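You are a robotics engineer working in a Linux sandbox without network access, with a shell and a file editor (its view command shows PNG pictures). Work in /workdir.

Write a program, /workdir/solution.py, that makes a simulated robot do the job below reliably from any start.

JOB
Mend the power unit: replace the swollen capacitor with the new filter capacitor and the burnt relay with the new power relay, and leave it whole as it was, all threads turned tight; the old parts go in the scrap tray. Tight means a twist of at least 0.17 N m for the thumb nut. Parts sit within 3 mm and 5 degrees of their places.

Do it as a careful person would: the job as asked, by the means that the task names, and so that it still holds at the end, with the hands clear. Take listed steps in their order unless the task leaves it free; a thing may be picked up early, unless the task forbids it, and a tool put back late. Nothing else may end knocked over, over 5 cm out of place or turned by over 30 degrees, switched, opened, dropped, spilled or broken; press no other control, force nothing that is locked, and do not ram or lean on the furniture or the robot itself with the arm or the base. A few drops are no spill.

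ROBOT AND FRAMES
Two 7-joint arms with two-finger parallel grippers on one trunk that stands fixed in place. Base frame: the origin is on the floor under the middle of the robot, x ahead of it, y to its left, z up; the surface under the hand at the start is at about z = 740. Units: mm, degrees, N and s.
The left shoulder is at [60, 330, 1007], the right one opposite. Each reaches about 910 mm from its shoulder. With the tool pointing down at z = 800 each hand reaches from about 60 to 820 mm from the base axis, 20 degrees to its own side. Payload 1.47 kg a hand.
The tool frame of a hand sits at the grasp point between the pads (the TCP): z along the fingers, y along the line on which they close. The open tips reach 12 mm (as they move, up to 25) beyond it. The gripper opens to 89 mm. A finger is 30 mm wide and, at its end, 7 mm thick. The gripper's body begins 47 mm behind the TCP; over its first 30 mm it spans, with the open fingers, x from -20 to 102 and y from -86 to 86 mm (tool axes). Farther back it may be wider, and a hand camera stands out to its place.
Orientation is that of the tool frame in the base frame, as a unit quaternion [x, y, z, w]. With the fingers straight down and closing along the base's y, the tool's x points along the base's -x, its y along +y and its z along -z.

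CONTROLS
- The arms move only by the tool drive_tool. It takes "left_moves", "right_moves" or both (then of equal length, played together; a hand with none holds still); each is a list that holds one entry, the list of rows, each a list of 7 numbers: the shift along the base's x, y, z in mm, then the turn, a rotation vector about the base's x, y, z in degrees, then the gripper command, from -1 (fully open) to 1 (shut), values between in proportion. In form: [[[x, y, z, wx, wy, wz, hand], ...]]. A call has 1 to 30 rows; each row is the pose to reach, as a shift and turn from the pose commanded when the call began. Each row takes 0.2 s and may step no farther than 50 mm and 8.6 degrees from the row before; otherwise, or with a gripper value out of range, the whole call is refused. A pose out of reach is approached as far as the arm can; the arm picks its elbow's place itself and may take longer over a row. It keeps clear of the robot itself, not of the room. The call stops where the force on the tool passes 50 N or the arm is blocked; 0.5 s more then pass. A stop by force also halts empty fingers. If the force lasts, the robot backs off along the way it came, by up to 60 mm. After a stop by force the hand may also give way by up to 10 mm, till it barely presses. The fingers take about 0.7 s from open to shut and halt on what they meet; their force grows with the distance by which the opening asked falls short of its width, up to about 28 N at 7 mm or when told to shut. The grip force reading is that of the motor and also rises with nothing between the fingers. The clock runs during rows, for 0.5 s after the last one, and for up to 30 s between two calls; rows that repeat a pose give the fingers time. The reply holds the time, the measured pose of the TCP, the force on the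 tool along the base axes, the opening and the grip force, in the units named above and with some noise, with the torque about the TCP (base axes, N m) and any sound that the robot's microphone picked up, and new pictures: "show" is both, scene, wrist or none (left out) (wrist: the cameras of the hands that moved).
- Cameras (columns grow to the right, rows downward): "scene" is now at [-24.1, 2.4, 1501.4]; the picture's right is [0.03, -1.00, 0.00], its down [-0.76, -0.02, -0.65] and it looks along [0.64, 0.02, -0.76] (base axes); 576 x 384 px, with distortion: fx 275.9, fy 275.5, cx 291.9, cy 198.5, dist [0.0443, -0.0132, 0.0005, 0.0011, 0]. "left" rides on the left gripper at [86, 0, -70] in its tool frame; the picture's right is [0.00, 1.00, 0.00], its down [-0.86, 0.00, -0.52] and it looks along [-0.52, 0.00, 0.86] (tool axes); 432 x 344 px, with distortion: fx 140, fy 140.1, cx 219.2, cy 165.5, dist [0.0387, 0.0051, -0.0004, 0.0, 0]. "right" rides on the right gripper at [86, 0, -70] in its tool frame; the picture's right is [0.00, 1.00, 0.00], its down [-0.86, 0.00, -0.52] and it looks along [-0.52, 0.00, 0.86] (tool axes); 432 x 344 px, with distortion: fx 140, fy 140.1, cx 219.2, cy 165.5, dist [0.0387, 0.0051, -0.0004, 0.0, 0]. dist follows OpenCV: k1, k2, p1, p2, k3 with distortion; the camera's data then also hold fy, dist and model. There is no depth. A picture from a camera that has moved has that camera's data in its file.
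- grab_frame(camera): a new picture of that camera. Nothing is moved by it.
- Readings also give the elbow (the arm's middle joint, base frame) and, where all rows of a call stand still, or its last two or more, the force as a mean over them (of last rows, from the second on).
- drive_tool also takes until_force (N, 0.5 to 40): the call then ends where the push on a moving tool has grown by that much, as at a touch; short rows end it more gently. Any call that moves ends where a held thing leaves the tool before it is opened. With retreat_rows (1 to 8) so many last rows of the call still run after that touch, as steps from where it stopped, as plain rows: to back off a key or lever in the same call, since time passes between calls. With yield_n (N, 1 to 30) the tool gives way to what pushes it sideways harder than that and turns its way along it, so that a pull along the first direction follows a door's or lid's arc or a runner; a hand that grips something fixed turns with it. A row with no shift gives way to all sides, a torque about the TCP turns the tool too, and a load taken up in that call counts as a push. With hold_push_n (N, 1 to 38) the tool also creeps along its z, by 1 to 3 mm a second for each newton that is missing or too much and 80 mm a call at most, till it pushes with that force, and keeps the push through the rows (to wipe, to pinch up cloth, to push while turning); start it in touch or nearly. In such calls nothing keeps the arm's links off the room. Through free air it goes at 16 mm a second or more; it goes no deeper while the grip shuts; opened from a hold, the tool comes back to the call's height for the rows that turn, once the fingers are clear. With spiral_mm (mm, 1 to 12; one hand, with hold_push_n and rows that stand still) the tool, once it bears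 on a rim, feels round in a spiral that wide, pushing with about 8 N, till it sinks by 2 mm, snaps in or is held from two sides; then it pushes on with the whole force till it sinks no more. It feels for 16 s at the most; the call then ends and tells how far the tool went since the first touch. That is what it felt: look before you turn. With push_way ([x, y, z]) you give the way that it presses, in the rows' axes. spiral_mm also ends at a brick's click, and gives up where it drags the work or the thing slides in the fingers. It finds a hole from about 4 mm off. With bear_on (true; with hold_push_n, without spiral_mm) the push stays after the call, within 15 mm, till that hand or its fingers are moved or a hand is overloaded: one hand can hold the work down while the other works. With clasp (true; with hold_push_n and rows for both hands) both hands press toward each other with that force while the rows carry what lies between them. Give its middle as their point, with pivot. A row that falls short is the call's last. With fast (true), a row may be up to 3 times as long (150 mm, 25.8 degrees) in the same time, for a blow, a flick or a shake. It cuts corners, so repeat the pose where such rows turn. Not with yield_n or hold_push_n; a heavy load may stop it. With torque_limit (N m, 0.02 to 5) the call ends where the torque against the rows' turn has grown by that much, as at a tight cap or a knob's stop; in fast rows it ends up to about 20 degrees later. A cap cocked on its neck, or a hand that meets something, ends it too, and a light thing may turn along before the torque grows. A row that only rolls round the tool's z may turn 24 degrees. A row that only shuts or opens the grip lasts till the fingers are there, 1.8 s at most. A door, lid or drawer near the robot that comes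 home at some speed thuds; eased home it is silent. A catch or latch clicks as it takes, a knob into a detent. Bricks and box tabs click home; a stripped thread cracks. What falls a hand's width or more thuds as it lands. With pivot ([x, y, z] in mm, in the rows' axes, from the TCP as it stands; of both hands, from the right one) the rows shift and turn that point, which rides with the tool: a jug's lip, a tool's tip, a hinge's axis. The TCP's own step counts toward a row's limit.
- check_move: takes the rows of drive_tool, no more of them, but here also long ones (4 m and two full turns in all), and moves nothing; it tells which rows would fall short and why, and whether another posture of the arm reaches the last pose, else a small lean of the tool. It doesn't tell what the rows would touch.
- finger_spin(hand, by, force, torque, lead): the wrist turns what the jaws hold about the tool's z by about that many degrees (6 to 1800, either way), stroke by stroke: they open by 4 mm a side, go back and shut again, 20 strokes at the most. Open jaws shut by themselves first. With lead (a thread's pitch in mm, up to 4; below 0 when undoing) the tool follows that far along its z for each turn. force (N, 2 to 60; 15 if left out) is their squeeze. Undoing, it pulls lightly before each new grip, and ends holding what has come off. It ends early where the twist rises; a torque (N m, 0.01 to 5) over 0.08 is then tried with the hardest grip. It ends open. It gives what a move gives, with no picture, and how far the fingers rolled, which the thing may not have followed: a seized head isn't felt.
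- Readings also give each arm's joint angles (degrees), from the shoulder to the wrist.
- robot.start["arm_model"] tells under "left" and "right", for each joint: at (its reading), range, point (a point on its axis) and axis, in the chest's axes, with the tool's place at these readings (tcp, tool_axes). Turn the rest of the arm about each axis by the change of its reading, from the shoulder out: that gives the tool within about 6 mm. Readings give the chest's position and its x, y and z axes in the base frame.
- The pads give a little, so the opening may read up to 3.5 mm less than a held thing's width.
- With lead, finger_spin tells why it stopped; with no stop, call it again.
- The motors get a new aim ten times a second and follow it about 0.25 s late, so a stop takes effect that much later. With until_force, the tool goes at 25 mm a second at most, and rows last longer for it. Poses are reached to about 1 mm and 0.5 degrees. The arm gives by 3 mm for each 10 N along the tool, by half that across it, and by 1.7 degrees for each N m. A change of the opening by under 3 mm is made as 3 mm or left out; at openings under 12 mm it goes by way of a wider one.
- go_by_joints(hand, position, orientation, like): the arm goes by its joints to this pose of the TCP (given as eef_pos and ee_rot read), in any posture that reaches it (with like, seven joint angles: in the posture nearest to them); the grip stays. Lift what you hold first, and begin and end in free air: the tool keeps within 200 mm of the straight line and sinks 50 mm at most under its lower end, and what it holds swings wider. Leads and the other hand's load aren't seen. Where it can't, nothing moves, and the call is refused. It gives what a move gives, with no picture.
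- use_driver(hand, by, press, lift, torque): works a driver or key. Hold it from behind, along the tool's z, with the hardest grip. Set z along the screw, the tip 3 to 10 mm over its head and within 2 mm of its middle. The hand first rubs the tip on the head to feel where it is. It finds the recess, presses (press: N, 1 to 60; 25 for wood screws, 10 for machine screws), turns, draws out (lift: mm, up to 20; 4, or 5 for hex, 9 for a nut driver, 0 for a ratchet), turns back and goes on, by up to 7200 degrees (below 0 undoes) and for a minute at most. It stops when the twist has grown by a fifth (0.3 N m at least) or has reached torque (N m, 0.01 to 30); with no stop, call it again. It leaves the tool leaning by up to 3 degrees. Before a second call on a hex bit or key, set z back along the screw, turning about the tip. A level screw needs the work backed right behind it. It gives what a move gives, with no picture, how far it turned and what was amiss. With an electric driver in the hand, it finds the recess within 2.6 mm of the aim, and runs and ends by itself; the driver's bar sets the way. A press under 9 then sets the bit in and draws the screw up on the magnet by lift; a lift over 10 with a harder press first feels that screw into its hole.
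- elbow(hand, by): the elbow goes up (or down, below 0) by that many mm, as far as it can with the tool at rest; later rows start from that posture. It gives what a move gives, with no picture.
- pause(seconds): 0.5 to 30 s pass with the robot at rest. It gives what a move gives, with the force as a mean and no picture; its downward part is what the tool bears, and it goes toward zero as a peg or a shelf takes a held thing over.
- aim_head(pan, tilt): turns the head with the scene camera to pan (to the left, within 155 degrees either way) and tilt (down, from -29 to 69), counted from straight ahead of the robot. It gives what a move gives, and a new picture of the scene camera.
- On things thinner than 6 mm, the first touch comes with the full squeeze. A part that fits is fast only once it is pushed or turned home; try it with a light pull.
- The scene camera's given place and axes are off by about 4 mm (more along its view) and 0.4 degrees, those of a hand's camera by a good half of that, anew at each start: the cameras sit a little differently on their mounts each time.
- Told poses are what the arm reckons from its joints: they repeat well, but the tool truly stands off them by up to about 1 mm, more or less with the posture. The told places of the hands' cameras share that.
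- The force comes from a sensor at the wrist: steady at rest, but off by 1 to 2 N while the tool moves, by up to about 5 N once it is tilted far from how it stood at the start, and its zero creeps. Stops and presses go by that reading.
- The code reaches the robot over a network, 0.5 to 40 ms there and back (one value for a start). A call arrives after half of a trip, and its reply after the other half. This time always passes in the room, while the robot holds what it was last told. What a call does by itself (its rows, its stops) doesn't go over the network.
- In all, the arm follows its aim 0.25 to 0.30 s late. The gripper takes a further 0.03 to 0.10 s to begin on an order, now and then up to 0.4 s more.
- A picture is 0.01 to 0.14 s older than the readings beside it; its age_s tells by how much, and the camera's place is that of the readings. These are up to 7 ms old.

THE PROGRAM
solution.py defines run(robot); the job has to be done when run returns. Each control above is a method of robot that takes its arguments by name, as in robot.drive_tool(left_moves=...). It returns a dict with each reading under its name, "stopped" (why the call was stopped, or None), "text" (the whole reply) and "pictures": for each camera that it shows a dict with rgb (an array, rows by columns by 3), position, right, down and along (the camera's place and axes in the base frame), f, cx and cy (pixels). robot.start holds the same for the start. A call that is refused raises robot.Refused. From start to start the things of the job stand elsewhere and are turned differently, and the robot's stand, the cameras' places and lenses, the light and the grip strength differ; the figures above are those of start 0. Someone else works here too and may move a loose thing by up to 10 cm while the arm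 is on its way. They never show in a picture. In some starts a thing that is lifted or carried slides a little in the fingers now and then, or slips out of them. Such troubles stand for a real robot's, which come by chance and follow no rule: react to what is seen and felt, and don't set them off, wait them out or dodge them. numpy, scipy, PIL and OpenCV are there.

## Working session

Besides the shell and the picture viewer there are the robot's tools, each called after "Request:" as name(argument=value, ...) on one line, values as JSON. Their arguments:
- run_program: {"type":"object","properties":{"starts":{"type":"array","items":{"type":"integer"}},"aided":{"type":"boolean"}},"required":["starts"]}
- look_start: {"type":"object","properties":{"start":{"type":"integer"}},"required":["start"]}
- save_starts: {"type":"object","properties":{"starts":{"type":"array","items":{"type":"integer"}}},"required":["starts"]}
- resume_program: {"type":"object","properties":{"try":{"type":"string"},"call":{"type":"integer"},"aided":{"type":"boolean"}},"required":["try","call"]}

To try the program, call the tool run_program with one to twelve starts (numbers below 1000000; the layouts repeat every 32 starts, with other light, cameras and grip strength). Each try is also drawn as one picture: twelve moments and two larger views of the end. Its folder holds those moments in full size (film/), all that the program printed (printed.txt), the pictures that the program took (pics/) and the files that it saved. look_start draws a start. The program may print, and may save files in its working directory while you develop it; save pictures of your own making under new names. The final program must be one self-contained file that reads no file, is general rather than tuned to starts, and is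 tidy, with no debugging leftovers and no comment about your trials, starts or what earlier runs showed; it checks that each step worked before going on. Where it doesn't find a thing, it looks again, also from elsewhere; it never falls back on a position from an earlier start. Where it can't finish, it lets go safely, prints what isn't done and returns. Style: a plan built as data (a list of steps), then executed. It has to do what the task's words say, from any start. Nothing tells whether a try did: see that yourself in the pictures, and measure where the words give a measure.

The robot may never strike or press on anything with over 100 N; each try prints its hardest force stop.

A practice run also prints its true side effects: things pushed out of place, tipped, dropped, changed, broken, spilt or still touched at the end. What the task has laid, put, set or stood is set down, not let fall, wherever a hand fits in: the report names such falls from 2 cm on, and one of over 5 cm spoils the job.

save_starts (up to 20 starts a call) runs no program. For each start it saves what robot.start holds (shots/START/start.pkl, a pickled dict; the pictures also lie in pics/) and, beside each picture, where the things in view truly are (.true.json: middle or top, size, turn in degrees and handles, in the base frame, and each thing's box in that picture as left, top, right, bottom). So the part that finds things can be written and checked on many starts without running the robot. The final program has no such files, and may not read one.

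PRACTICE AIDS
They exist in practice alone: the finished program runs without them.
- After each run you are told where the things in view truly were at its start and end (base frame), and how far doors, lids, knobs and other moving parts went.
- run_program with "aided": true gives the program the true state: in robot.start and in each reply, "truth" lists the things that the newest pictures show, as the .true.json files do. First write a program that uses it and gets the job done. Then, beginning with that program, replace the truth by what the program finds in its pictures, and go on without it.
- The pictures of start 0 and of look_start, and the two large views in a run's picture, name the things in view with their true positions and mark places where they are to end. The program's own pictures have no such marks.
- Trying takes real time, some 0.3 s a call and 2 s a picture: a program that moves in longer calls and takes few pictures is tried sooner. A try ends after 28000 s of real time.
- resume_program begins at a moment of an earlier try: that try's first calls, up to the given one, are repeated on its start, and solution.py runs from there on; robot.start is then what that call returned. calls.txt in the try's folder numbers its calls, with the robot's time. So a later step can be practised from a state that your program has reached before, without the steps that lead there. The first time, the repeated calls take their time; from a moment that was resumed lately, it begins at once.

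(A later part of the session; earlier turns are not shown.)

```bash
cd /workdir/dev/src; cat 40_rig.py
```

```text
# ---------------------------------------------------------------- knowing where things are

ON_THE_LEVEL = (3, 3, 0.6, 0.3, 0.3, 5)
ASKEW = (3, 3, 3, 7, 7, 3)
FOUND = 0.75


class Rig:
    """The robot, and what it knows of the things on the table."""

    def __init__(self, robot):
        self.robot, self.reply = robot, robot.start
        self.left, self.right = Arm(self, "left"), Arm(self, "right")
        self.random = np.random.default_rng(0)
        self.table, self.overview, self.taken, self.scrap = None, [], [], np.zeros((0, 3))
        self.unit = unit = Thing("power unit", UNIT, "yellow", 40, UNIT.solids + SOCKET_BLOCKS)
        self.tray = Thing("scrap tray", TRAY, "red", 100, yaws=range(0, 180, 15))
        self.poster = Thing("poster", POSTER, "not table", 100, yaws=range(-40, 41, 10))
        capacitor = dict(extent=(30, 30, 36), unit=unit, home=shift(31, 0, 37), depth=22, pins=PINS, is_round=True)
        relay = dict(extent=(26, 26, 30), unit=unit, home=shift(-31, 0, 37), depth=22, pins=PINS)
        self.pieces = {piece.name: piece for piece in (
            Piece("thumb nut", NUT, "brass", (22, 22, 13), unit, shift(z=83), True, 11, is_round=True),
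            Piece("guard", GUARD, "grey", (116, 56, 56), unit, shift(z=BASE_TOP), True, 24),
            Piece("swollen capacitor", OLD_CAPACITOR, "brown", fitted=True, **capacitor),
            Piece("burnt relay", OLD_RELAY, "brown", fitted=True, **relay),
            Piece("filter capacitor", CAPACITOR, "blue", fitted=False, **capacitor),
            Piece("power relay", RELAY, "orange", fitted=False, **relay))}
        self.things = [unit, self.tray, self.poster, *self.pieces.values()]

    def call(self, name, **arguments):
        self.reply = getattr(self.robot, name)(**arguments)
        return self.reply["stopped"]

    def check_holds(self):
        for arm in (self.left, self.right):
            piece = arm.held
            if piece and not arm.grips(piece):
                piece.recalled, piece.fell = piece.pose, True
                piece.seen, piece.holder, arm.held = None, None, None
                raise Slipped(f"the {piece.name} slipped out of the {arm.side} hand")

    def room(self):
        """Boxes for the wall on the table's left, the bench on its right and the poster at its back."""
        (front, _), (right, left) = self.table
        poster = self.poster.boxes() or [box(LEVEL, (front + 380, front + 700), (right, left), (0, 1010))]
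        return poster + [box(LEVEL, (-1000, 1500), (left + 40, left + 500), (0, 2200)),
                         box(LEVEL, (front - 220, 1500), (right - 1000, right - 50), (0, 855))]

    def obstacles(self, but=None, floor=CLUTTER):
        """Boxes for the table, with so much clutter on it, and for all that stands there."""
        return [box(LEVEL, *self.table, (TABLE - 40, TABLE + floor))] + [
            each for thing in self.things if thing is not but and not thing.holder for each in thing.boxes()]

    def _settle(self, thing, pose, views, rough=True):
        """Fit a level thing to the views from a rough or a nearly right pose. Gives the pose and a score of up to 2."""
        frame = inv(thing.pose if thing is self.unit and thing.pose is not None else pose)
        others = [each for other in self.things if other is not thing for each in other.boxes(frame)]
        shape = thing.shape + Shape([], [], [], others)
        if rough:
            pose = seek(shape, pose, views, ON_THE_LEVEL, rounds=6)[0]
        if thing.shape is CAPACITOR:
            rolled = pose @ np.array([turn(z=angle) for angle in range(0, 360, 8)])
            rolled = rolled[likeness(shape, rolled, views).argmax()]
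            shape, pose = thing.shape + Shape([], [], [], others).placed(inv(rolled) @ pose), rolled
        pose, share = snap(shape, pose, views, ON_THE_LEVEL)
        sunk = TABLE - 0.5 - carry(pose, shape.edges[:, 0])[:, 2].min()
        return pose, share + likeness(shape, pose, views)[0] - 0.08 * max(sunk, 0) * isinstance(thing, Piece)

    def _masked(self, views, things, above=0.0):
        """The views without what these things hide, as far as they stand out over that level."""
        hulls = [corners(each) for thing in things for each in thing.boxes()]
        return [view.without([hull for hull in hulls if hull[:, 2].max() > above + 1
                              and (carry(inv(view.pose), hull)[:, 2] > 15).all()]) for view in views]

    def _surfaces(self, thing):
        """Where a thing may rest: ranges of x and y, and a level."""
        x, y = self.table
        yield (self.unit.middle[0] + 80, x[1]) if thing is self.poster else x, y, TABLE
        if thing.fell:
            is_scrap = thing.pins and not thing.is_new
            for support in [self.unit, self.pieces["guard"]] + [self.tray] * (not is_scrap):
                if support is not thing and support.pose is not None:
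                    x, y, z = corners(support.boxes()[0]).T
                    yield (x.min(), x.max()), (y.min(), y.max()), z.max()

    def spot(self, thing, views, near=None):
        """Look for a thing in these views, everywhere or near a point. Tells whether it is there."""
        is_piece, tries = isinstance(thing, Piece), []
        others = [other for other in self.things if other is not thing]
        views = self._masked(views, [other for other in others if other.holder])
        rivals = [other for other in others if not other.fitted or thing is not self.unit]
        rests = thing.rests if thing.fell or (is_piece and thing.pins) else thing.rests[:1]
        for x, y, level in self._surfaces(thing):
            if near is not None:
                x, y = (np.clip((at - 135, at + 135), *ends) for at, ends in zip(near, (x, y)))
            unhidden = self._masked(views, rivals, level)
            for rest in rests:
                tries += search(thing, rest, 6 if len(rests) == 1 else 2 if rest[2, 2] ** 2 > 0.5 else 4, unhidden, x, y, level)
        if thing.fell:
            tries += [raised(thing.place, by) for by in (0, 6)]
        fits = [self._settle(thing, pose, views) for pose in tries]
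        if thing.pose is not None:
            thing.recalled = thing.pose
            last = thing.pose if is_piece else flat(*thing.pose[:2, 3], yaw=heading(thing.pose[:3, 0]))
            fits += [self._settle(thing, shift(x, y) @ last, views, False) for x, y in circle(2, 5)]
            fits += [self._settle(thing, pose, views) for pose in thing.look_alikes(last)]
            fits += [self._settle(thing, trace(thing.shape, last, views, (5, 5, 0, 0, 0, 3)), views, False)]
        pose, score = max(fits, key=lambda fit: fit[1], default=(None, 0.0))
        if score <= FOUND:
            thing.seen = None
            return False
        if thing is self.pieces["guard"] and pose[:3, 0] @ thing.recalled[:3, 0] < 0:
            pose = pose @ turn(z=180)
        thing.seen = pose
        if thing.fell and pose[2, 2] > 0.95 and np.linalg.norm((pose - thing.place)[:3, 3] * (1, 1, 0.4)) < 6:
            thing.fitted = True
        return True

    def refine_by_sockets(self, view):
        """Correct the unit's place by its empty sockets alone."""
        views = self._masked([view], [piece for piece in self.pieces.values() if piece.holder or piece.fitted])
        pose, share = snap(SOCKETS + Shape([], [], [], UNIT.solids), self.unit.pose, views, (1.5, 1.5, 0, 0, 0, 0))
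        if share > 0.6:
            self.unit.seen = pose

    def regrip(self, arm, view):
        """Measure how the piece sits in the hand, where it may have slid."""
        piece = arm.held
        piece.grip = inv(arm.pose) @ self.held_pose(piece, view)

    def held_pose(self, piece, *views):
        """The pose of a held piece, which may have slid or tipped. Views from the other hand come second."""
        across = 0.4 if len(views) == 1 else 1.5
        return trace(piece.shape, piece.pose, views, (5, across, 5, 0.6, 7, 0.6), piece.holder.pose)

    def on_table(self, x, y, z=0.0):
        """The point that lies so far from the middle of the table's front edge."""
        (front, _), sides = self.table
        return np.array([front + x, np.mean(sides) + y, TABLE + z])

    def inland(self, points):
        """How far these points are from the nearest edge of the table."""
        low, high = np.array(self.table).T
        return np.minimum(points[..., :2] - low, high - points[..., :2]).min(-1)

    def home(self, arm):
        """The pose in which a hand is out of the way and overlooks the table."""
        return over(*self.on_table(0, 200 if arm is self.left else -330, 320))

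    def park(self, arm):
        if not arm.held and arm.width < OPEN - 3:
            arm.open()
        if not arm.parked:
            arm.travel(self.home(arm))

    def overviews(self):
        """Views of the whole table: first from where the hands park, then from elsewhere."""
        for arm in (self.right, self.left):
            self.park(arm)
        self.overview = [self.left.look(), self.right.look()]
        yield self.overview
        for forward, outward, yaw in ((150, -120, 0), (200, 0, 50), (280, -100, -50), (-60, -100, 0)):
            for arm, side in ((self.left, 1), (self.right, -1)):
                pose = shift(forward, side * outward, -20) @ self.home(arm) @ turn(z=side * yaw)
                if arm.hand_gap([pose], self.room()) > 15 and arm.reaches(pose):
                    arm.travel(pose)
                    yield [arm.look()]
                    self.park(arm)

    def look_at(self, arm, point, distance, yaws=range(0, 360, 45)):
        """Go and take a picture of a point from close by. Gives the view, or None if the hand can't get there."""
        boxes, poses = self.room() + self.obstacles(), []
        for lean in (0, LEAN):
            above = shift(*point) @ turn(y=-lean) @ shift(z=distance)
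            poses += sorted((above @ over(0, 0, 0, yaw) @ shift(x=back) for back in (0, 50) for yaw in yaws),
                            key=lambda pose: np.linalg.norm(rotvec(pose @ inv(arm.aim))) + 2 * apart(pose, above))
        self.park(arm.other)
        for pose in poses:
            if arm.hand_gap([pose], boxes) > 12 and arm.reaches(pose):
                if not arm.held:
                    arm.open()
                arm.travel(pose)
                return arm.look()
        return None

    def _close_views(self, x, y):
        """Views of a spot on the table from opposite sides."""
        for yaws in ((0, 45, -45), (180, 135, -135), (90, -90)):
            arms = (self.left, self.right) if y > self.unit.middle[1] - 150 else (self.right, self.left)
            view = next(filter(None, (self.look_at(arm, (x, y, TABLE), 180, yaws) for arm in arms)), None)
            if view:
                yield [view]

    def find(self, thing):
        """Make sure that the thing's place is known. Look where it last was, then everywhere, then round the unit."""
        if thing is not self.unit:
            self.find(self.unit)
        if thing.pose is not None:
            return
        searches = [self.overviews()]
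        if thing is not self.unit and thing.recalled is not None:
            searches = [self._close_views(*thing.recalled[:2, 3]), *searches, self._close_views(*self.unit.middle[:2])]
        if not any(self.spot(thing, views) for views in itertools.chain(*searches)):
            raise Failed(f"the {thing.name} is nowhere to be seen")

    def measure(self, thing, view):
        """Measure a thing's pose in a close view. Tells how far off it was."""
        before = thing.middle
        if not self.spot(thing, [view], before):
            raise Slipped(f"the {thing.name} isn't where it was")
        off = float(np.linalg.norm(thing.middle - before))
        if isinstance(thing, Piece) and (thing.is_new or thing.fell) and not thing.fitted:
            thing.close_views = thing.close_views[-1:] * (off < 15) + [view]
            thing.seen = trace(thing.shape, thing.seen, thing.close_views, ASKEW)
        return off

    def inspect(self, arm, thing, distance=125.0):
        """Go and measure a thing from close by. Gives the view, or None if the hand can't get there."""
        self.find(thing)
        view = self.look_at(arm, thing.middle, distance)
        if view:
            self.measure(thing, view)
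        return view

    def free_poses(self, piece, wish, yaws):
        """Poses in which the piece would rest on bare table with room round it, the most wished for first."""
        (front, back), (right, left) = self.table
        points, found = grid((front + 10, back), (right + 10, left - 10), TABLE, 5), []
        bare = np.max([view.shows("table", points) for view in self.overview], 0) > 0.1
        bare &= distance_to(self.obstacles(piece, floor=-30) + self.room() + self.taken, points + 8 * UP) > 8
        middle, half = piece.bounds[0]
        for rank, yaw in enumerate(yaws):
            pose, footprint = piece.resting(0, 0, TABLE, yaw), np.zeros((45, 45), np.uint8)
            outline = corners(Box(pose @ middle, np.maximum(half + 14, 40)))[:, 1::-1] / 5 + 22
            cv2.fillConvexPoly(footprint, cv2.convexHull(outline.round().astype(np.int32)), 1)
            roomy = cv2.erode(bare.astype(np.uint8), footprint, borderType=cv2.BORDER_CONSTANT, borderValue=0)
            spare = 5 * cv2.distanceTransform(roomy, cv2.DIST_L2, 3)[::3, ::3]
            found += [(np.linalg.norm(spot - wish) + 15 * rank - 6 * min(extra, 30), shift(*spot) @ pose)
                      for spot, extra in zip(points[::3, ::3, :2][spare > 0], spare[spare > 0])]
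        return [pose for _, pose in sorted(found, key=lambda each: each[0])]
```

```bash
cd /workdir/dev/src; sed -n 1,215p 50_skills.py
```

```text
# ---------------------------------------------------------------- picking up and setting down

STAND_OFF = 55.0
HOVER = TABLE + 160.0


def withdraw(arm):
    """Let go of anything that isn't properly held, and back away from the work."""
    if arm.held:
        return arm.move(arm.above(arm.aim), step=8)
    if arm.command > 0.9:
        arm.open(min(arm.width + 16, OPEN))
    near = arm.hand_gap([arm.aim], arm.rig.obstacles()) < 25 or apart(arm.aim, arm.other.aim) < 120
    back = arm.aim @ shift(z=-50 * near)
    return arm.move(back, raised(back, max(HOVER - back[2, 3], 0)), step=15)


def onward(piece):
    """The tool pose over the piece's place to which it is carried for use, as a list."""
    return [raised(piece.place, 60) @ piece.head_grasp()]


def choose_grasp(rig, arm, piece, purpose):
    """The handiest grasp that has room and is in reach: its tool pose, opening and purpose; or None."""
    boxes, found = rig.room() + rig.obstacles(piece, floor=0), []

    def cost(grasp):
        return grasp[0] + 0.05 * np.linalg.norm(rotvec(grasp[1] @ inv(FINGERS_DOWN)))

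    for _, tool in sorted(piece.grasps(purpose), key=cost):
        way = [tool @ shift(z=-back) for back in (STAND_OFF, STAND_OFF / 2, 0)]
        opening = next((piece.width + play for play in (24, 18, 12)
                        if arm.hand_gap(way, boxes, piece.width + play) > 1), None)
        if opening:
            found.append((tool, opening, purpose) if arm.reaches(*way, width=opening) else None)
            goes_on = purpose == "use" and piece.is_round and not piece.pins
            if len(found) > 25 or found[-1] and (not goes_on or arm.reaches(*way, *onward(piece))):
                break
    return found[-1] or next(filter(None, found), None) if found else None


def pick_up(rig, arm, piece, purposes):
    """Lift a loose piece, whose pose is known, for the first of these purposes for which the hand can get at it."""
    for _ in range(5):
        grasp = next(filter(None, (choose_grasp(rig, arm, piece, purpose) for purpose in purposes)), None)
        if piece.fitted or not grasp:
            return
        tool, opening, purpose = grasp
        ready = tool @ shift(z=-STAND_OFF)
        if apart(ready, arm.aim) < 8 and np.linalg.norm(rotvec(ready @ inv(arm.aim))) < 10:
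            break
        arm.open(opening)
        arm.travel(ready, [tool], onward(piece) * (not piece.pins))
        rig.measure(piece, arm.look())
    else:
        raise Slipped(f"the {piece.name} can't be made out well enough")
    arm.go(ready)
    short = arm.feel(tool)
    if short > 0.7 * piece.span(piece.top):
        raise Slipped(f"the {arm.side} hand met something on its way to the {piece.name}")
    arm.shut()
    if not arm.grips(piece):
        raise Slipped(f"the {arm.side} hand missed the {piece.name}")
    arm.hold(piece, purpose=purpose if short < 7 else "move")  # A shallow hold will only do for laying it better.
    arm.go(arm.above(arm.aim), step=8)
    if piece.is_new:
        rig.regrip(arm, arm.look())


def drag_clear(rig, piece):
    """Draw a piece away from what hems it in, with the shut fingers of either hand on its top."""
    middle, half = piece.middle, piece.span(piece.top) / 2
    top = middle + UP * (half + piece.pins * (piece.top[2] < -0.5) + tip_reach(0))
    boxes = rig.room() + rig.obstacles(piece, floor=0)
    walls = [each for each in boxes if corners(each)[:, 2].max() > middle[2] - half + 6]

    def room(bearing):
        spots = middle + np.outer((8, 20, 35), turn(z=bearing)[:3, 0])
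        return np.minimum(distance_to(walls, spots), rig.inland(spots)).sum()

    for bearing in sorted(range(0, 360, 15), key=room, reverse=True)[:5]:
        for arm, lean, ahead, yaw in itertools.product((rig.left, rig.right), (0, LEAN), (-8, 0, 5), (0, 180, 90, -90)):
            way = turn(z=bearing)[:3, 0]
            start = shift(*top + ahead * way) @ turn(y=-lean) @ over(0, 0, 0, bearing + yaw)
            poses = [raised(start, 40), start, shift(*36 * way) @ start]
            if arm.hand_gap(poses, boxes, 0) > 1 and arm.reaches(*poses, width=0):
                rig.park(arm.other)
                arm.shut()
                arm.travel(poses[0], poses[1:])
                if arm.feel(raised(start, -10), force=2, step=3):
                    arm.move(shift(*36 * way) @ arm.aim, step=3, hold_push_n=2, push_way=[0, 0, -1])
                return arm.go(raised(arm.aim, 40), step=8)
    raise Slipped(f"neither hand can get at the {piece.name}")


def set_down(rig, arm, pose):
    """Lower the held piece to this pose till it rests, let go and lift the hand."""
    piece = arm.held
    tool = pose @ inv(piece.grip)
    arm.travel(arm.above(tool), [tool])
    if not 2 < arm.feel(raised(tool, -16), force=3, step=3) < 27:
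        rig.taken.append(box(pose, (-10, 10), (-10, 10), (-20, 20)))
        arm.go(arm.above(arm.aim), step=8)
        rig.regrip(arm, arm.look())
        raise Slipped(f"the {piece.name} didn't come to rest where it should")
    arm.move(arm.pose)
    arm.open(piece.width + 16)
    arm.go(raised(arm.aim, 70), step=15)


def lay_aside(rig, arm, wish=(100, 50), yaw=0, turns=(0, 30, -30, 60, -60, 90, -90, 120, -120, 150, -150, 180)):
    """Set the held piece down on bare table near the wished spot, at this yaw or else one of these turns off it.

    At yaw 0 it is as on the unit or, if it lies, has the end by which it is taken next toward the robot.
    """
    piece = arm.held
    boxes = rig.room() + rig.obstacles(floor=-7 if piece.purpose == "tip" else -2)
    ahead = (1, 0, 0) if abs(piece.up[2]) > 0.5 else UP if piece.pins else -UP
    ahead = heading(piece.resting(0, 0, 0, 0)[:3, :3] @ ahead)
    poses = rig.free_poses(piece, rig.on_table(*wish)[:2], [yaw + each - ahead for each in turns])
    for is_open_to, choice in ((arm.leads_through, poses[:90:2]), (arm.reaches, poses[:600:3] + poses[600::23])):
        for pose in choice:
            way = [raised(pose, up) @ inv(piece.grip) for up in (70, 0)]
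            if arm.hand_gap(way, boxes, piece.width + 16) > 1 and is_open_to(*way):
                return set_down(rig, arm, pose)
    raise Failed(f"there is no free spot for the {piece.name}")


def approach(rig, arm, thing, tool_for, height):
    """Bring a hand over its place at a thing, and measure the thing and the hand's load from there. Gives the view."""
    rig.park(arm.other)
    for _ in range(4):
        rig.find(thing)
        tool = tool_for()
        swings = [shift(*tool[:3, 3]) @ turn(z=yaw) @ shift(*-tool[:3, 3]) @ tool for yaw in (-15, 15)]
        arm.travel(arm.above(raised(tool, height)), [tool], swings)
        view = arm.look()
        if arm.held:
            rig.regrip(arm, view)
        if rig.measure(thing, view) < 10:
            return view
    raise Slipped(f"the {thing.name} can't be made out well enough")


def take_out(rig, arm, piece):
    """Grip a piece that sits on the unit, spin it loose if it is the nut, and draw it straight up."""
    def tool():
        return piece.place @ piece.head_grasp()

    arm.open()
    approach(rig, arm, rig.unit, tool, 55)
    arm.open(piece.width + 20)
    arm.go(raised(tool(), piece.depth + 12))
    if arm.feel(tool()) > 3:
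        raise Slipped(f"the {arm.side} hand met something on its way to the {piece.name}")
    arm.shut()
    if not arm.grips(piece):
        piece.seen, piece.fitted = None, not piece.fell
        raise Slipped(f"the {arm.side} hand missed the {piece.name}")
    if piece.name == "thumb nut" and not any("come off" in arm.spin(by=-1800, lead=-0.5) for _ in range(8)):
        raise Slipped("the thumb nut doesn't come off")
    arm.hold(piece, arm.pose @ inv(piece.head_grasp()))
    arm.go(raised(arm.aim, 14), step=3)
    arm.go(arm.above(arm.aim), step=8)


def fetch(rig, arm, piece):
    """Get a piece into this hand for use. If the hand can't take it as it lies, lay it better first."""
    for yaw in (0, 0, 90, -90, 180, 0):
        rig.find(piece)
        for hand, purposes in ((arm, ("use", "tip", "move")), (arm.other, ("tip", "move"))):
            if not (piece.holder or piece.fitted) and rig.inspect(hand, piece):
                pick_up(rig, hand, piece, purposes)
        if piece.fitted:
            return take_out(rig, rig.right if piece.pins else rig.left, piece)
        if not piece.holder:
            drag_clear(rig, piece)
        elif piece.purpose == "use":
            return None
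        else:
            lay_aside(rig, piece.holder, yaw=yaw)
    raise Slipped(f"the {piece.name} won't come to lie well")


# ---------------------------------------------------------------- from hand to hand

def taking_pose(part, pose):
    """The right hand's pose for taking the offered part by its head, as deep as the left hand allows; or None."""
    left = part.holder
    theirs, ours = hand_balls(part.width), np.vstack([hand_balls(part.width + play) for play in (0, 10, 22)])
    for depth in np.arange(21.0, 9.0, -0.5):
        tool = pose @ part.head_grasp(depth)
        between = np.linalg.norm(carry(tool, ours[:, :3])[:, None] - carry(left.pose, theirs[:, :3]), axis=-1)
        if (between - ours[:, 3:] - theirs[:, 3]).min() > 2:
            return tool
    return None


def offer(rig, part, angles, preferred=()):
    """Hold the part low with its head toward the right hand, which must be able to take it at any of these angles."""
    left, right = rig.left, rig.right
    level = turn(x=180) @ aligning(-part.grip[:3, 2], (1, 0, 0))
    level = shift(*-carry(level @ part.grip, part.bounds[0].pose[:3, 3])) @ level
    choice = itertools.product((55, 75, 100, 130, 170), (120, 100), (-30, 30, -90, 90), (90, 70, 110, 50), (35, 20))
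    tools = [shift(*rig.on_table(x, y, z)) @ turn(z=bearing) @ turn(y=dip) @ level for z, x, y, bearing, dip in choice]
    for tool in [*preferred, *tools]:
        ways = [[tool @ part.grip @ turn(z=angle) @ part.head_grasp(depth) for depth in (-15, 21)] for angle in angles]
        if (right.hand_gap(sum(ways, []), rig.obstacles(floor=0), part.width + 22) > 8
                and left.fits([tool, tool @ shift(z=-50)], 8, floor=LOW_CLUTTER)
                and all(right.reaches(*way, width=part.width + 22) for way in ways)):
            if tool is not left.aim:
                rig.park(right)
                left.travel(tool, [tool @ shift(z=-50)])
            return right.open(part.width + 22)
    raise Slipped(f"there is no room to pass the {part.name} from hand to hand")
```

```bash
cd /workdir/dev/src; sed -n 216,420p 50_skills.py
```

```text
def read_key(rig, part, views):
    """Turn the held part's frame so that its key mark is at -y. Tells whether the last view shows that mark."""
    pose = rig.held_pose(part, *views) if len(views) > 1 else part.pose
    angle = (read_stripe if part.is_round else read_label)(views[-1], pose)
    if angle is not None and part.is_round:
        fine, _ = snap(part.shape, pose @ turn(z=angle), views[-1:], (0.3, 0.3, 0.1, 0.1, 0.1, 5), pose)
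        angle = rotvec(inv(pose) @ fine)[2]
    if angle is not None:
        part.grip = part.grip @ turn(z=angle)
    return angle is not None


def find_key(rig, part):
    """Look at the offered part from here and there till its key mark shows. Gives the last view of each hand."""
    views = [rig.left.look()]
    rig.regrip(rig.left, views[0])
    if part.is_round:
        angles = (60, -60, 120, -120, 180, 0, 90, -90, 150, -150, 30, -30)
        viewpoints = [over(0, 0, part.length + 40, 90 + angle) for angle in angles]
    else:
        viewpoints = [turn(z=angle) @ part.head_grasp(depth) for depth in (-15, -35) for angle in (0, 90, -90, 180)]
    viewpoints = (part.pose @ each for each in viewpoints if rig.right.fits([part.pose @ each], 8))
    while not read_key(rig, part, views):
        viewpoint = next(viewpoints, None)
        if viewpoint is None:
            part.purpose = "move"
            raise Slipped(f"the {part.name}'s key mark can't be made out")
        rig.right.travel(viewpoint)
        views[1:] = [rig.right.look()]
    return views


def hand_over(rig, part):
    """The right hand takes the part from the left one by its head, with the key mark under one finger."""
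    left, right = rig.left, rig.right
    offer(rig, part, (0, 90, 180, 270))
    views = find_key(rig, part)
    offer(rig, part, (0,), preferred=[left.aim])
    if apart(views[0].tool, left.pose) > 3:
        views = [left.look()]
    right.travel(part.pose @ part.head_grasp(-15), [part.pose @ part.head_grasp(21)], onward(part))
    if apart(views[-1].tool, right.pose) > 3:
        views[1:] = [right.look()]
    pose = rig.held_pose(part, *views)
    tool = taking_pose(part, pose)
    if tool is None:
        withdraw(right)
        rig.park(right)
        lay_aside(rig, left)
        raise Slipped(f"too little of the {part.name} stands out of the left hand")
    right.go(shift(*26 * pose[:3, 2]) @ tool)
    if right.feel(tool) > 3:
        raise Slipped(f"the right hand met something on its way to the {part.name}")
    right.shut()
    if not right.grips(part):
        raise Slipped(f"the right hand missed the {part.name}")
    left.open(part.width + 22)
    right.hold(part, pose)
    left.go(left.aim @ shift(z=-50))
    rig.park(left)


# ---------------------------------------------------------------- fitting pieces to the unit

LIGHT_PUSH = dict(hold_push_n=4, push_way=[0, 0, -1])


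class Seating:
    """Feeling a held piece into its place. Offsets are (x, y, yaw) from that place; heights are over the seat."""

    def __init__(self, rig, piece):
        arm = piece.holder
        self.arm, self.piece = arm, piece
        view = approach(rig, arm, rig.unit, lambda: self.tool(0), 35 if piece.pins else 20)
        if piece.pins:
            rig.refine_by_sockets(view)
        if self.height > 45:
            arm.go(self.tool(self.height))
            arm.go(self.tool(25), step=10)
            rig.regrip(arm, arm.look())
        self.zero, self.slack, self.clear, self.offset = arm.steady_force(), arm.torque, 17.0, (0, 0, 0)

    def tool(self, height, offset=(0, 0, 0)):
        x, y, yaw = offset
        return self.piece.place @ flat(x, y, height, yaw) @ inv(self.piece.grip)

    @property
    def height(self):
        return (self.piece.pose - self.piece.place)[2, 3]

    @property
    def yaw(self):
        return rotvec(inv(self.piece.place) @ self.piece.pose)[2]

    def turned(self, by):
        """The tool's aim, turned about the piece's upright axis."""
        axis = shift(*self.piece.pose[:3, 3])
        return axis @ turn(z=by) @ inv(axis) @ self.arm.aim

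    def touch(self, offset):
        """Come down at this offset till the piece bears on something with a light push. Gives its height."""
        lifted = raised(self.arm.aim, max(self.clear - self.height, 0))
        self.arm.move(lifted, self.tool(self.clear, offset), step=8)
        if not self.arm.feel(self.tool(-4, offset), force=3, step=2) or self.height > 15:
            raise Slipped(f"the {self.piece.name} didn't meet the unit where it should")
        if not self.piece.pins:
            self.arm.move(self.arm.aim, hold=5, **LIGHT_PUSH)
        self.clear = max(self.height + 4, 11)
        return self.height

    def sweep(self, yaw):
        """Turn the piece toward this yaw under a light push. Gives the yaw at which it catches, or None."""
        turns = np.linspace(0, yaw - self.yaw, int(abs(yaw - self.yaw) / 1.25) + 2)[1:]
        stopped = self.arm.move(*map(self.turned, turns), torque_limit=0.06, **LIGHT_PUSH)
        self.arm.rig.check_holds()
        return self.yaw if stopped else None

    def let_go(self):
        self.arm.move(self.arm.pose)
        self.arm.open(self.piece.width + 16)
        self.piece.fitted = True
        self.arm.go(at_height(self.arm.aim, HOVER), step=15)


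def find_slots(seating):
    """Turn a part to and fro on its socket, here and there, till its pins are caught from both sides."""
    swing = 20 if seating.piece.is_round else 6
    for x, y in ((0, 0), (2, 0), (-2, 0), (0, 1.6), (0, -1.6), (4, 0), (-4, 0)):
        seating.touch((x, y, swing / 2))
        low, high = seating.sweep(-swing), seating.sweep(swing)
        if low is None and high is not None:
            low = seating.sweep(-swing)
        if None not in (low, high) and high - low < 10:
            return seating.arm.move(seating.turned((low + high) / 2 - seating.yaw), hold=2)
    raise Slipped(f"the {seating.piece.name} found no way into its socket")


def plug(rig, part):
    """Feel the part's pins into the socket, push it home and try it with a light pull."""
    seating, arm = Seating(rig, part), part.holder
    part.purpose = "move"  # Should this fail, the part is laid down and taken afresh.
    find_slots(seating)
    entered = seating.height
    for _ in range(24):
        force, twist = arm.force - seating.zero, (arm.torque - seating.slack)[2]
        if "snap" in str(rig.reply.get("heard")) or force[2] > 32:
            break
        arm.move(shift(*0.3 * force[:2], -1.5) @ seating.turned(10 * twist), hold=2)
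    seated = seating.height
    arm.move(raised(arm.pose, 2.5), step=3, hold=3)
    if seated > entered - 4.5 or seating.height > seated + 2:
        raise Slipped(f"the {part.name} didn't snap home")
    seating.let_go()


def thread_on_stud(seating, step):
    """Touch the stud's top beside the piece's hole, then feel about till the piece sinks lower than that."""
    top = seating.touch((0, 5, 0))
    for x, y in sorted(grid((-3, 4), (-2, 3), 0, 1).reshape(-1, 3)[:, :2], key=lambda at: at @ (at * (1, 1.5))):
        if seating.touch((step * x, step * y, 0)) < top - 1:
            return step * x, step * y
    raise Slipped(f"the {seating.piece.name} found no way onto the stud")


def cover(rig, guard):
    """Feel the guard over the stud, then turn it a little till it drops over its pegs."""
    seating = Seating(rig, guard)
    x, y = thread_on_stud(seating, 1.6)
    for yaw in (1.5, -1.5, 3, -3, 4.5, -4.5, None):
        if seating.height < 2:
            return seating.let_go()
        if yaw:
            seating.clear = seating.height + 2
            seating.touch((x, y, yaw))
    raise Slipped("the guard won't go down over its pegs")


TIGHT = 0.17


def tighten(arm, nut):
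    """Run the nut down its thread, and try with a slow turn that it bears more than the twist that is asked for."""
    for _ in range(8):
        if "twist" not in arm.spin(by=1800, lead=1, torque=1.5 * TIGHT):
            continue
        arm.shut()
        if not arm.grips(nut):
            break
        start, slack = arm.aim, arm.torque[2]
        stopped = arm.move(*[start @ turn(z=angle) for angle in np.arange(1.0, 16.0)], torque_limit=1.25 * TIGHT)
        twist = abs(arm.torque[2] - slack)
        arm.open(nut.width + 16)
        if stopped or twist > 1.15 * TIGHT:
            return
    raise Slipped("the thumb nut doesn't come tight")
```

```bash
cd /workdir/dev/src; cat 90_plan.py; cat ../dbg.py ../quick.py ../resume.py ../build.sh ../lg.sh
```

```text
# ---------------------------------------------------------------- the steps of the job

def survey(rig):
    """Find the table, then the unit and all that stands round it."""
    arms = (rig.left, rig.right)
    if not rig.table:
        rig.table = find_table([arm.view_of(rig.robot.start["pictures"][arm.side]) for arm in arms])
    for nudge in (shift(z=-40), shift(x=60), shift(x=-120)):
        if not rig.table:
            rig.right.go(nudge @ rig.right.aim)
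            rig.table = find_table([arm.look() for arm in arms])
    if not rig.table:
        raise Failed("the table is nowhere to be seen")
    needed = [thing for thing in rig.things if not thing.fitted]
    for views in rig.overviews():
        for thing in needed:
            if thing.pose is None and (thing is rig.unit or rig.unit.pose is not None):
                rig.spot(thing, views)
        if all(thing.pose is not None for thing in needed if thing is not rig.poster):
            return
    raise Failed("not to be seen: " + ", ".join(thing.name for thing in needed if thing.pose is None))


def take_off(rig, arm, piece):
    """Take the nut or the guard off the unit, and stand it on the table."""
    rig.find(piece)
    if piece.holder or distance_to(rig.unit.boxes(), corners(piece.boxes()[0])).min() < 15:
        fetch(rig, arm, piece)
        wish, turns = ((95, -45), (0, 180)) if piece.is_round else ((85, -150), (0, -45, -90, 45))
        lay_aside(rig, arm, wish, turns=turns)


def pull(rig, arm, part):
    """Pull an old part from its socket."""
    if part.fitted:
        take_out(rig, arm, part)


def tray_has_gained(rig, arm):
    """Look into the tray, and tell whether there is more scrap in it than at the last look."""
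    view, points = rig.inspect(arm, rig.tray, 150), grid((-60, 61), (-45, 46), 18, 3)
    if not view:
        raise Slipped("the scrap tray is out of reach")
    scrap = points[view.shows("brown", carry(rig.tray.pose, points)) > 0.3]
    if len(scrap) < len(rig.scrap) + 30:
        return False
    rig.scrap = scrap
    return True


def spot_in_tray(rig, arm):
    """The pose in which the held part would rest in the tray, as far from other scrap as the hand has room."""
    part, tray, boxes = arm.held, rig.tray.pose, rig.room() + rig.obstacles(floor=-5)
    spots = grid((-36, 37), (-18, 19), 0, 9).reshape(-1, 3)
    room = np.linalg.norm(spots[:, None, :2] - rig.scrap[:, :2], axis=-1)
    room = np.sort(np.c_[room, np.full((len(spots), 4), 45)], 1)[:, 3]
    along = wrap(heading(tray[:3, 0]) - heading(-arm.pose[:3, 0]), 180)
    for spot in spots[np.argsort(0.2 * np.linalg.norm(spots, axis=1) - room)]:
        for yaw in (along, wrap(along + 90, 180)):
            pose = part.resting(*carry(tray, spot)[:2], TABLE + TRAY_FLOOR, yaw)
            way = [raised(pose, up) @ inv(part.grip) for up in (70, 2)]
            if arm.hand_gap(way, boxes, part.width + 16) > 0 and arm.reaches(*way):
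                return pose
    raise Slipped("there is no free spot in the scrap tray")


def discard(rig, arm, part):
    """Set an old part down on a free spot in the tray."""
    if part.pose is None and tray_has_gained(rig, arm):
        return
    fetch(rig, arm, part)
    approach(rig, arm, rig.tray, lambda: spot_in_tray(rig, arm) @ inv(part.grip), 30)
    set_down(rig, arm, spot_in_tray(rig, arm))
    part.seen = None
    if not tray_has_gained(rig, arm):
        raise Slipped(f"the {part.name} isn't in the scrap tray")


def renew(rig, arm, part):
    """Plug a new part into its socket."""
    fetch(rig, arm.other, part)
    if part.holder is not arm:
        hand_over(rig, part)
    plug(rig, part)


def put_back(rig, arm, guard):
    """Put the guard back over the parts."""
    fetch(rig, arm, guard)
    cover(rig, guard)


def screw_on(rig, arm, nut):
    """Start the nut on its stud and turn it tight."""
    fetch(rig, arm, nut)
    nut.grip = nut.grip @ turn(z=heading(nut.grip[1, :3]) - 90)
    thread_on_stud(Seating(rig, nut), 2.2)
    centred = nut.pose @ nut.head_grasp()
    nut.holder, nut.fitted, arm.held = None, True, None
    if np.linalg.norm((centred - arm.pose)[:2, 3]) > 2:
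        arm.open(nut.width + 10)
        arm.go(centred, step=5)
    tighten(arm, nut)
    arm.go(at_height(arm.aim, HOVER), step=15)


def stand_clear(rig):
    for arm in (rig.right, rig.left):
        rig.park(arm)


# The steps after a vital one can't be taken unless it has worked.
Step = namedtuple("Step", "what action hand piece vital", defaults=[None, None, True])
PLAN = [
    Step("find the unit, the tray and the new parts", survey),
    Step("take the thumb nut off", take_off, "left", "thumb nut"),
    Step("take the guard off", take_off, "left", "guard"),
    Step("pull the swollen capacitor", pull, "right", "swollen capacitor"),
    Step("put the swollen capacitor in the scrap tray", discard, "right", "swollen capacitor", vital=False),
    Step("plug in the filter capacitor", renew, "right", "filter capacitor"),
    Step("pull the burnt relay", pull, "right", "burnt relay"),
    Step("put the burnt relay in the scrap tray", discard, "right", "burnt relay", vital=False),
    Step("plug in the power relay", renew, "right", "power relay"),
    Step("put the guard back", put_back, "left", "guard"),
    Step("screw the thumb nut tight", screw_on, "left", "thumb nut"),
    Step("take the hands clear", stand_clear),
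]
ATTEMPTS = 6


def carry_out(rig, step):
    """Do a step. Each attempt goes on from what the one before has left."""
    arguments = (getattr(rig, step.hand), rig.pieces[step.piece]) if step.piece else ()
    rig.left.barred, rig.right.barred = [], []
    for _ in range(ATTEMPTS):
        try:
            return step.action(rig, *arguments)
        except Slipped as trouble:
            print(f"{step.what}: {trouble}")
            for arm in (rig.right, rig.left):
                withdraw(arm)
    raise Failed(f"{ATTEMPTS} attempts went wrong")


def let_go_safely(rig):
    """Set down whatever the hands hold, on a free spot or else right where they are, and take them away."""
    for arm, last_resort in itertools.product((rig.right, rig.left), (False, False, True)):
        try:
            withdraw(arm)
            if arm.held and last_resort:
                arm.feel(at_height(arm.aim, TABLE), force=3)
                arm.open(arm.width + 16)
                withdraw(arm)
            elif arm.held:
                lay_aside(rig, arm)
            rig.park(arm)
        except (Slipped, Failed) as trouble:
            print(f"clearing the {arm.side} hand: {trouble}")


def run(robot):
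    rig, undone = Rig(robot), list(PLAN)
    for step in PLAN:
        try:
            carry_out(rig, step)
            undone.remove(step)
        except Failed as trouble:
            print(f"Can't {step.what}: {trouble}.")
            if rig.table:
                let_go_safely(rig)
            if step.vital:
                break
    print("Not done: " + "; ".join(step.what for step in undone) if undone else "The power unit is mended.")


# ================= DEV LOGGING =================
import pickle, time, traceback, sys, builtins
_log = open("log.txt", "w", buffering=1)
def print(*a, **k):
    builtins.print(*a, file=_log)
    if isinstance(a[0], str) and not a[0].startswith(("[", " ", "=")): builtins.print(*a)
np.set_printoptions(precision=1, suppress=True, linewidth=200)
_D = dict(n=0, calls=0, truth={}, fits=[])
_NAMES = {"guard": "vented guard"}
def _t(rig): return "[%d %.0fs]" % (_D["calls"], rig.reply["time_s"])
_call = Rig.call
def _call2(s, name, **kw):
    try: r = _call(s, name, **kw); _D["calls"] += 1
    except s.robot.Refused as e:
        print(_t(s), "REFUSED", name, e, getattr(s, kw.get("hand", "left")).joints, {k: np.array(v) for k, v in kw.items() if k != "hand"}); raise
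    a = s.left if kw.get("hand") == "left" or "left_moves" in kw else s.right
    if "path" in _D and a.held: _D["path"].append(a.held.middle)
    ex = {k: v for k, v in s.reply.items() if 'joints allow' not in k and not k.startswith(('left_', 'right_', 'hardest', 'stops so', 'chest', 'head', 'time', 'text', 'pictures', 'truth', 'stopped', 'arm_model'))}
    if ex or (r and 'force on the tool changed' not in r and 'torque grew' not in r): print(_t(s), name, str(ex)[:150], str(r)[:110], 'z %.1f w %.1f' % (a.pose[2, 3], a.width))
    return r
Rig.call = _call2
def _slim(rig): return {k: v for k, v in rig.reply.items() if k not in ("pictures", "text")}
def _state(rig):
    return dict(reply=_slim(rig), table=rig.table, scrap=rig.scrap, taken=[tuple(b) for b in rig.taken], calls=_D["calls"],
                things={t.name: (t.seen, t.fitted, t.holder and t.holder.side, getattr(t, "grip", None)) for t in rig.things},
                more={t.name: {k: getattr(t, k, None) for k in ("recalled", "fell", "purpose", "up")} for t in rig.things},
                arms={a.side: (a.aim, a.command, a.mounts) for a in (rig.left, rig.right)}, overview=[getattr(v, "raw", None) for v in rig.overview], n=_D["n"], start=_D["start"])
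_wd = withdraw
def withdraw(arm):
    if arm.side == "right": pickle.dump(_state(arm.rig), open("trouble%03d.pkl" % _D["calls"], "wb"))
    _wd(arm)
def _look(s):
    s.rest(1)
    rep = s.rig.robot.grab_frame(camera=s.side); _D["calls"] += 1
    _D["truth"] = {t['name']: t for t in rep.get('truth', [])}; _D["n"] += 1
    n = len(s.mounts); v = s.view_of(rep["pictures"][s.side]); v.n = _D["n"]; v.raw = (rep["pictures"][s.side], v.tool, v.width, inv(v.tool) @ v.pose)
    if len(s.mounts) > n: print("   mount", s.side, (inv(NOMINAL_MOUNT) @ s.mounts[-1][0])[:3, 3], "%.2f" % s.mounts[-1][1])
    pickle.dump(dict(reply=_slim(s.rig), pic=rep["pictures"][s.side], truth=_D["truth"], tool=s.pose, w=s.width, side=s.side, mount=inv(v.tool) @ v.pose, table=s.rig.table, call=_D["calls"],
                     state={t.name: (t.pose, t.fitted, t.holder and t.holder.side) for t in s.rig.things}, other=s.other.pose, full=dict(_state(s.rig), overview=None)), open("v%03d.pkl" % v.n, "wb"))
    return v
Arm.look = _look
def _err(thing, pose, axes=LEVEL):
    t = _D["truth"].get(_NAMES.get(thing.name, thing.name))
    if pose is None: return "none"
    c = carry(pose, (0, 0, (thing.length - thing.pins) / 2) if isinstance(thing, Piece) else (0, 0, 45 if 'unit' in thing.name else 11))
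    lies = abs(pose[2, 2]) < 0.7
    yaw = heading(-pose[:3, 2]) if lies else heading(pose[:3, 0]) - 90 * ('tray' not in thing.name)
    out = "at %s yaw %.1f tilt %.0f" % (c, yaw, np.degrees(np.arccos(np.clip(pose[2, 2], -1, 1))))
    if t: out += " ERR %s yaw %.1f (tilt %s)" % ((c - t['centre']) @ axes[:3, :3], wrap(yaw - t['yaw']), t['tilt'])
    return out
_settle = Rig._settle
def _settle2(s, thing, pose, views, *a, **k):
    r = _settle(s, thing, pose, views, *a, **k); _D["fits"].append(round(float(r[1]), 2)); return r
Rig._settle = _settle2
_spot = Rig.spot
def _spot2(s, thing, views, *a, **k):
    _D["fits"] = []; t = time.process_time(); r = _spot(s, thing, views, *a, **k)
    print(_t(s), "v%d" % getattr(views[-1], 'n', 0), "spot", thing.name, _err(thing, thing.seen), sorted(_D["fits"])[::-1][:3], "%.1fs" % (time.process_time() - t))
    pickle.dump((thing.name, thing.seen), open("f%03d_%s.pkl" % (getattr(views[-1], 'n', 0), thing.name[:7].replace(' ', '_')), "wb")); return r
Rig.spot = _spot2
_held = Rig.held_pose
def _held2(s, piece, *views):
    r = _held(s, piece, *views); ax = piece.holder.pose; view = views[-1]
    print(_t(s), "v%d" % view.n, "held", piece.name, "moved", (carry(r, piece.shape.middle) - carry(piece.pose, piece.shape.middle)) @ ax[:3, :3], rotvec(r @ inv(piece.pose)) @ ax[:3, :3], "ERR" + _err(piece, r, ax).partition("ERR")[2])
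    pickle.dump((piece.name, r), open("f%03d_%s.pkl" % (view.n, piece.name[:7].replace(' ', '_')), "wb")); return r
Rig.held_pose = _held2
_rk = read_key
def read_key(rig, part, views):
    g = part.grip; r = _rk(rig, part, views); print("   key", r, "%.1f" % rotvec(inv(g) @ part.grip)[2]); return r
def _srep(s, what):
    p = inv(s.piece.place) @ s.piece.pose; t = [t for t in s.arm.rig.reply.get("truth", []) if t["name"] == _NAMES.get(s.piece.name, s.piece.name)]
    print("  ", _t(s.arm.rig), what, "xyh", p[:3, 3], "rot", rotvec(p), "F", s.arm.force - s.zero, "T", np.round(1000 * (s.arm.torque - s.slack)), t and (t[0]["centre"], t[0]["yaw"], t[0]["tilt"]))
_tc = Seating.touch
def _tc2(s, o):
    r = _tc(s, o); _srep(s, "touch %s" % np.array(o, float)); return r
Seating.touch = _tc2
_sw = Seating.sweep
def _sw2(s, o):
    r = _sw(s, o); _srep(s, "sweep %s -> %s" % (o, r and round(r, 1))); return r
Seating.sweep = _sw2
_tn = Seating.turned
def _tn2(s, by):
    if sys._getframe(1).f_code.co_name == "plug": _srep(s, "push")
    return _tn(s, by)
Seating.turned = _tn2
_rs = Rig.refine_by_sockets
def _rs2(s, v):
    u = s.unit.pose; _rs(s, v); print("   sockets", (s.unit.pose - u)[:3, 3])
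Rig.refine_by_sockets = _rs2
_lg = Seating.let_go
def _lg2(s):
    _srep(s, "let go"); _lg(s)
Seating.let_go = _lg2
_shut = Arm.shut
def _shut2(s):
    r = _shut(s); print(_t(s.rig), "shut", s.side, r, "grip", s._reading("gripper_force"), s.force); return r
Arm.shut = _shut2
_co = carry_out
def carry_out(rig, step):
    pickle.dump(_state(rig), open("step%02d.pkl" % PLAN.index(step), "wb"))
    t = time.time(); print("==", step.what, _t(rig)); _co(rig, step); print("   real %.0fs" % (time.time() - t))
_tv = Arm.travel
def _tv2(s, *a, **k):
    _D["path"] = []; c = _D["calls"]
    try: _tv(s, *a, **k)
    finally:
        P = np.array(_D.pop("path"))
        if len(P) and _D["calls"] - c > 1: print("   carried in", _D["calls"] - c, "calls: least x over edge %.0f, top %.0f" % (P[:, 0].min() - s.rig.table[0][0], P[:, 2].max() - TABLE))
Arm.travel = _tv2
_pu = pick_up
def pick_up(rig, arm, piece, purposes):
    _pu(rig, arm, piece, purposes); print("   pick", arm.side, piece.holder and (piece.purpose, rotvec(inv(arm.aim) @ FINGERS_DOWN)))
_fl = Arm.feel
def _fl2(s, *a, **k):
    r = _fl(s, *a, **k)
    if sys._getframe(1).f_code.co_name != "touch" and r: print("   feel", sys._getframe(1).f_code.co_name, "short %.1f" % r)
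    return r
Arm.feel = _fl2
_ms = Rig.measure
def _ms2(s, thing, view):
    r = _ms(s, thing, view)
    if getattr(thing, "close_views", None): print("   traced", _err(thing, thing.seen))
    return r
Rig.measure = _ms2
_mv = Arm.move
def _mv2(s, *g, **k):
    t0 = s.torque; r = _mv(s, *g, **k)
    if "torque_limit" in k and "hold_push_n" not in k: print("   tight test", r and r[:60], t0 * 1000, s.torque * 1000)
    return r
Arm.move = _mv2
_thg = tray_has_gained
def tray_has_gained(rig, arm):
    n = len(rig.scrap); r = _thg(rig, arm); print("   tray", n, len(rig.scrap), r); return r
_run = run
def run(robot):
    _D["start"] = {k: v for k, v in robot.start.items() if k != "pictures"}
    try: _run(robot)
    except Exception: print(traceback.format_exc())

_spin = Arm.spin
def _spin2(s, **o):
    if o["by"] < 0 and not _D.get("spun"):
        _D["spun"] = 1; w = s.width; op = 1 - 2 * 34 / OPEN; k = s.side + "_moves"
        room = s.rig.reply[s.side + " joints allow a turn about the tool's z of"]; lo, hi = max(min(room) + 20, -156), min(max(room) - 20, 156)
        print("   room", room)
        def rows(a, b, z0, z1, g):
            n = int(np.ceil(abs(b - a) / 23.5)); return [(a + (b - a) * i / n, z0 + (z1 - z0) * i / n, g) for i in range(1, n + 1)] + [(b, z1, g)]
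        def play(rs, a0, z0):
            r = s.rig.call("drive_tool", **{k: [[[0, 0, z - z0, 0, 0, float(wrap(-(a - a0))), g] for a, z, g in rs]]})
            if r: print("   quick stop", r)
        play([(0, 0, op)] + rows(0, hi, 0, 0, op), 0, 0); z = 0; n = int(1700 // (hi - lo))
        for i in range(n):
            dz = (hi - lo) / 360
            play([(hi, z, 1)] + rows(hi, lo, z, z + dz, 1), hi, z); z += dz
            play([(lo, z, op)] + rows(lo, hi if i < n - 1 else 0, z, z, op), lo, z)
        s.aim = s.pose; s.command = op
    return _spin(s, **o)
Arm.spin = _spin2
def tighten(arm, nut):
    arm.spin(by=150, lead=1)

def resumed(robot, path):
    st = pickle.load(open("/workdir/runs/" + path, "rb"))
    if "full" in st: st = st["full"]
    _D.update(start=st["start"], calls=st["calls"], n=st["n"])
    class Stub: start = st["start"]
    g = Rig(Stub); g.robot, g.reply = robot, st["reply"]
    g.table = st['table']; g.scrap = st['scrap']; g.taken = [Box(*b) for b in st['taken']]
    for t in g.things:
        t.seen, t.fitted, h, t.grip = st['things'][t.name]
        t.__dict__.update(st.get("more", {}).get(t.name, dict(purpose="use")))
        if h: t.holder = getattr(g, h); t.holder.held = t
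    for a in (g.left, g.right): a.aim, a.command, a.mounts = st['arms'][a.side]
    for raw in st["overview"] or []:
        v = View(*raw).without_hand(); v.raw = raw; g.overview.append(v)
    return g
def truth(rig, name, what=""):
    t = [t for t in rig.reply.get("truth", []) if t["name"] == name]
    print("   T", _t(rig), what, t and (t[0]["centre"], t[0]["yaw"], t[0]["tilt"]), "L", rig.left.force, rig.left.width, "R", rig.right.force, rig.right.width)
def go_on(robot, path, first, last=None):
    g = resumed(robot, path)
    global Rig
    PLAN_ALL = list(PLAN)
    for step in PLAN_ALL[first:last]:
        try: carry_out(g, step)
        except Failed as trouble:
            print(f"Can't {step.what}: {trouble}."); break
def roll_of(rig, part, what=""):
    t = [t for t in rig.reply.get("truth", []) if t["name"] == part.name]
    if not t: return print("   no truth", what)
    t = t[0]; P = part.pose; rs = np.arange(-40, 40, .2); h = np.array([heading(-(P @ turn(z=r))[:3, 1]) for r in rs]); k = np.abs(wrap(h - t["yaw"])).argmin()
    print("   R", _t(rig), what, "roll %.1f" % rs[k], "tilt %.1f/%d" % (np.degrees(np.arccos(np.clip(P[2, 2], -1, 1))), t["tilt"]), (t["centre"] - carry(P, (0, 0, (part.length - part.pins) / 2))) @ P[:3, :3], "g", P[2, :3], "w", part.holder.width)
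#!/bin/bash
cd /workdir; cat dev/src/*.py "$@" > solution.py; python3 -c "import ast;ast.parse(open('solution.py').read())"
#!/bin/bash
# usage: lg.sh RUN [extra grep -v pattern]
for r in /workdir/runs/$1*; do echo "#### $r"; grep -v "mount\| push \|real \|${2:-zzzz}" $r/log.txt | sed 's/filter capacitor/cap/; s/power //; s/the commanded pose.*one//; s/ (tilt \([0-9]*\))/ t\1/; s/  */ /g' | cut -c1-190; done
```

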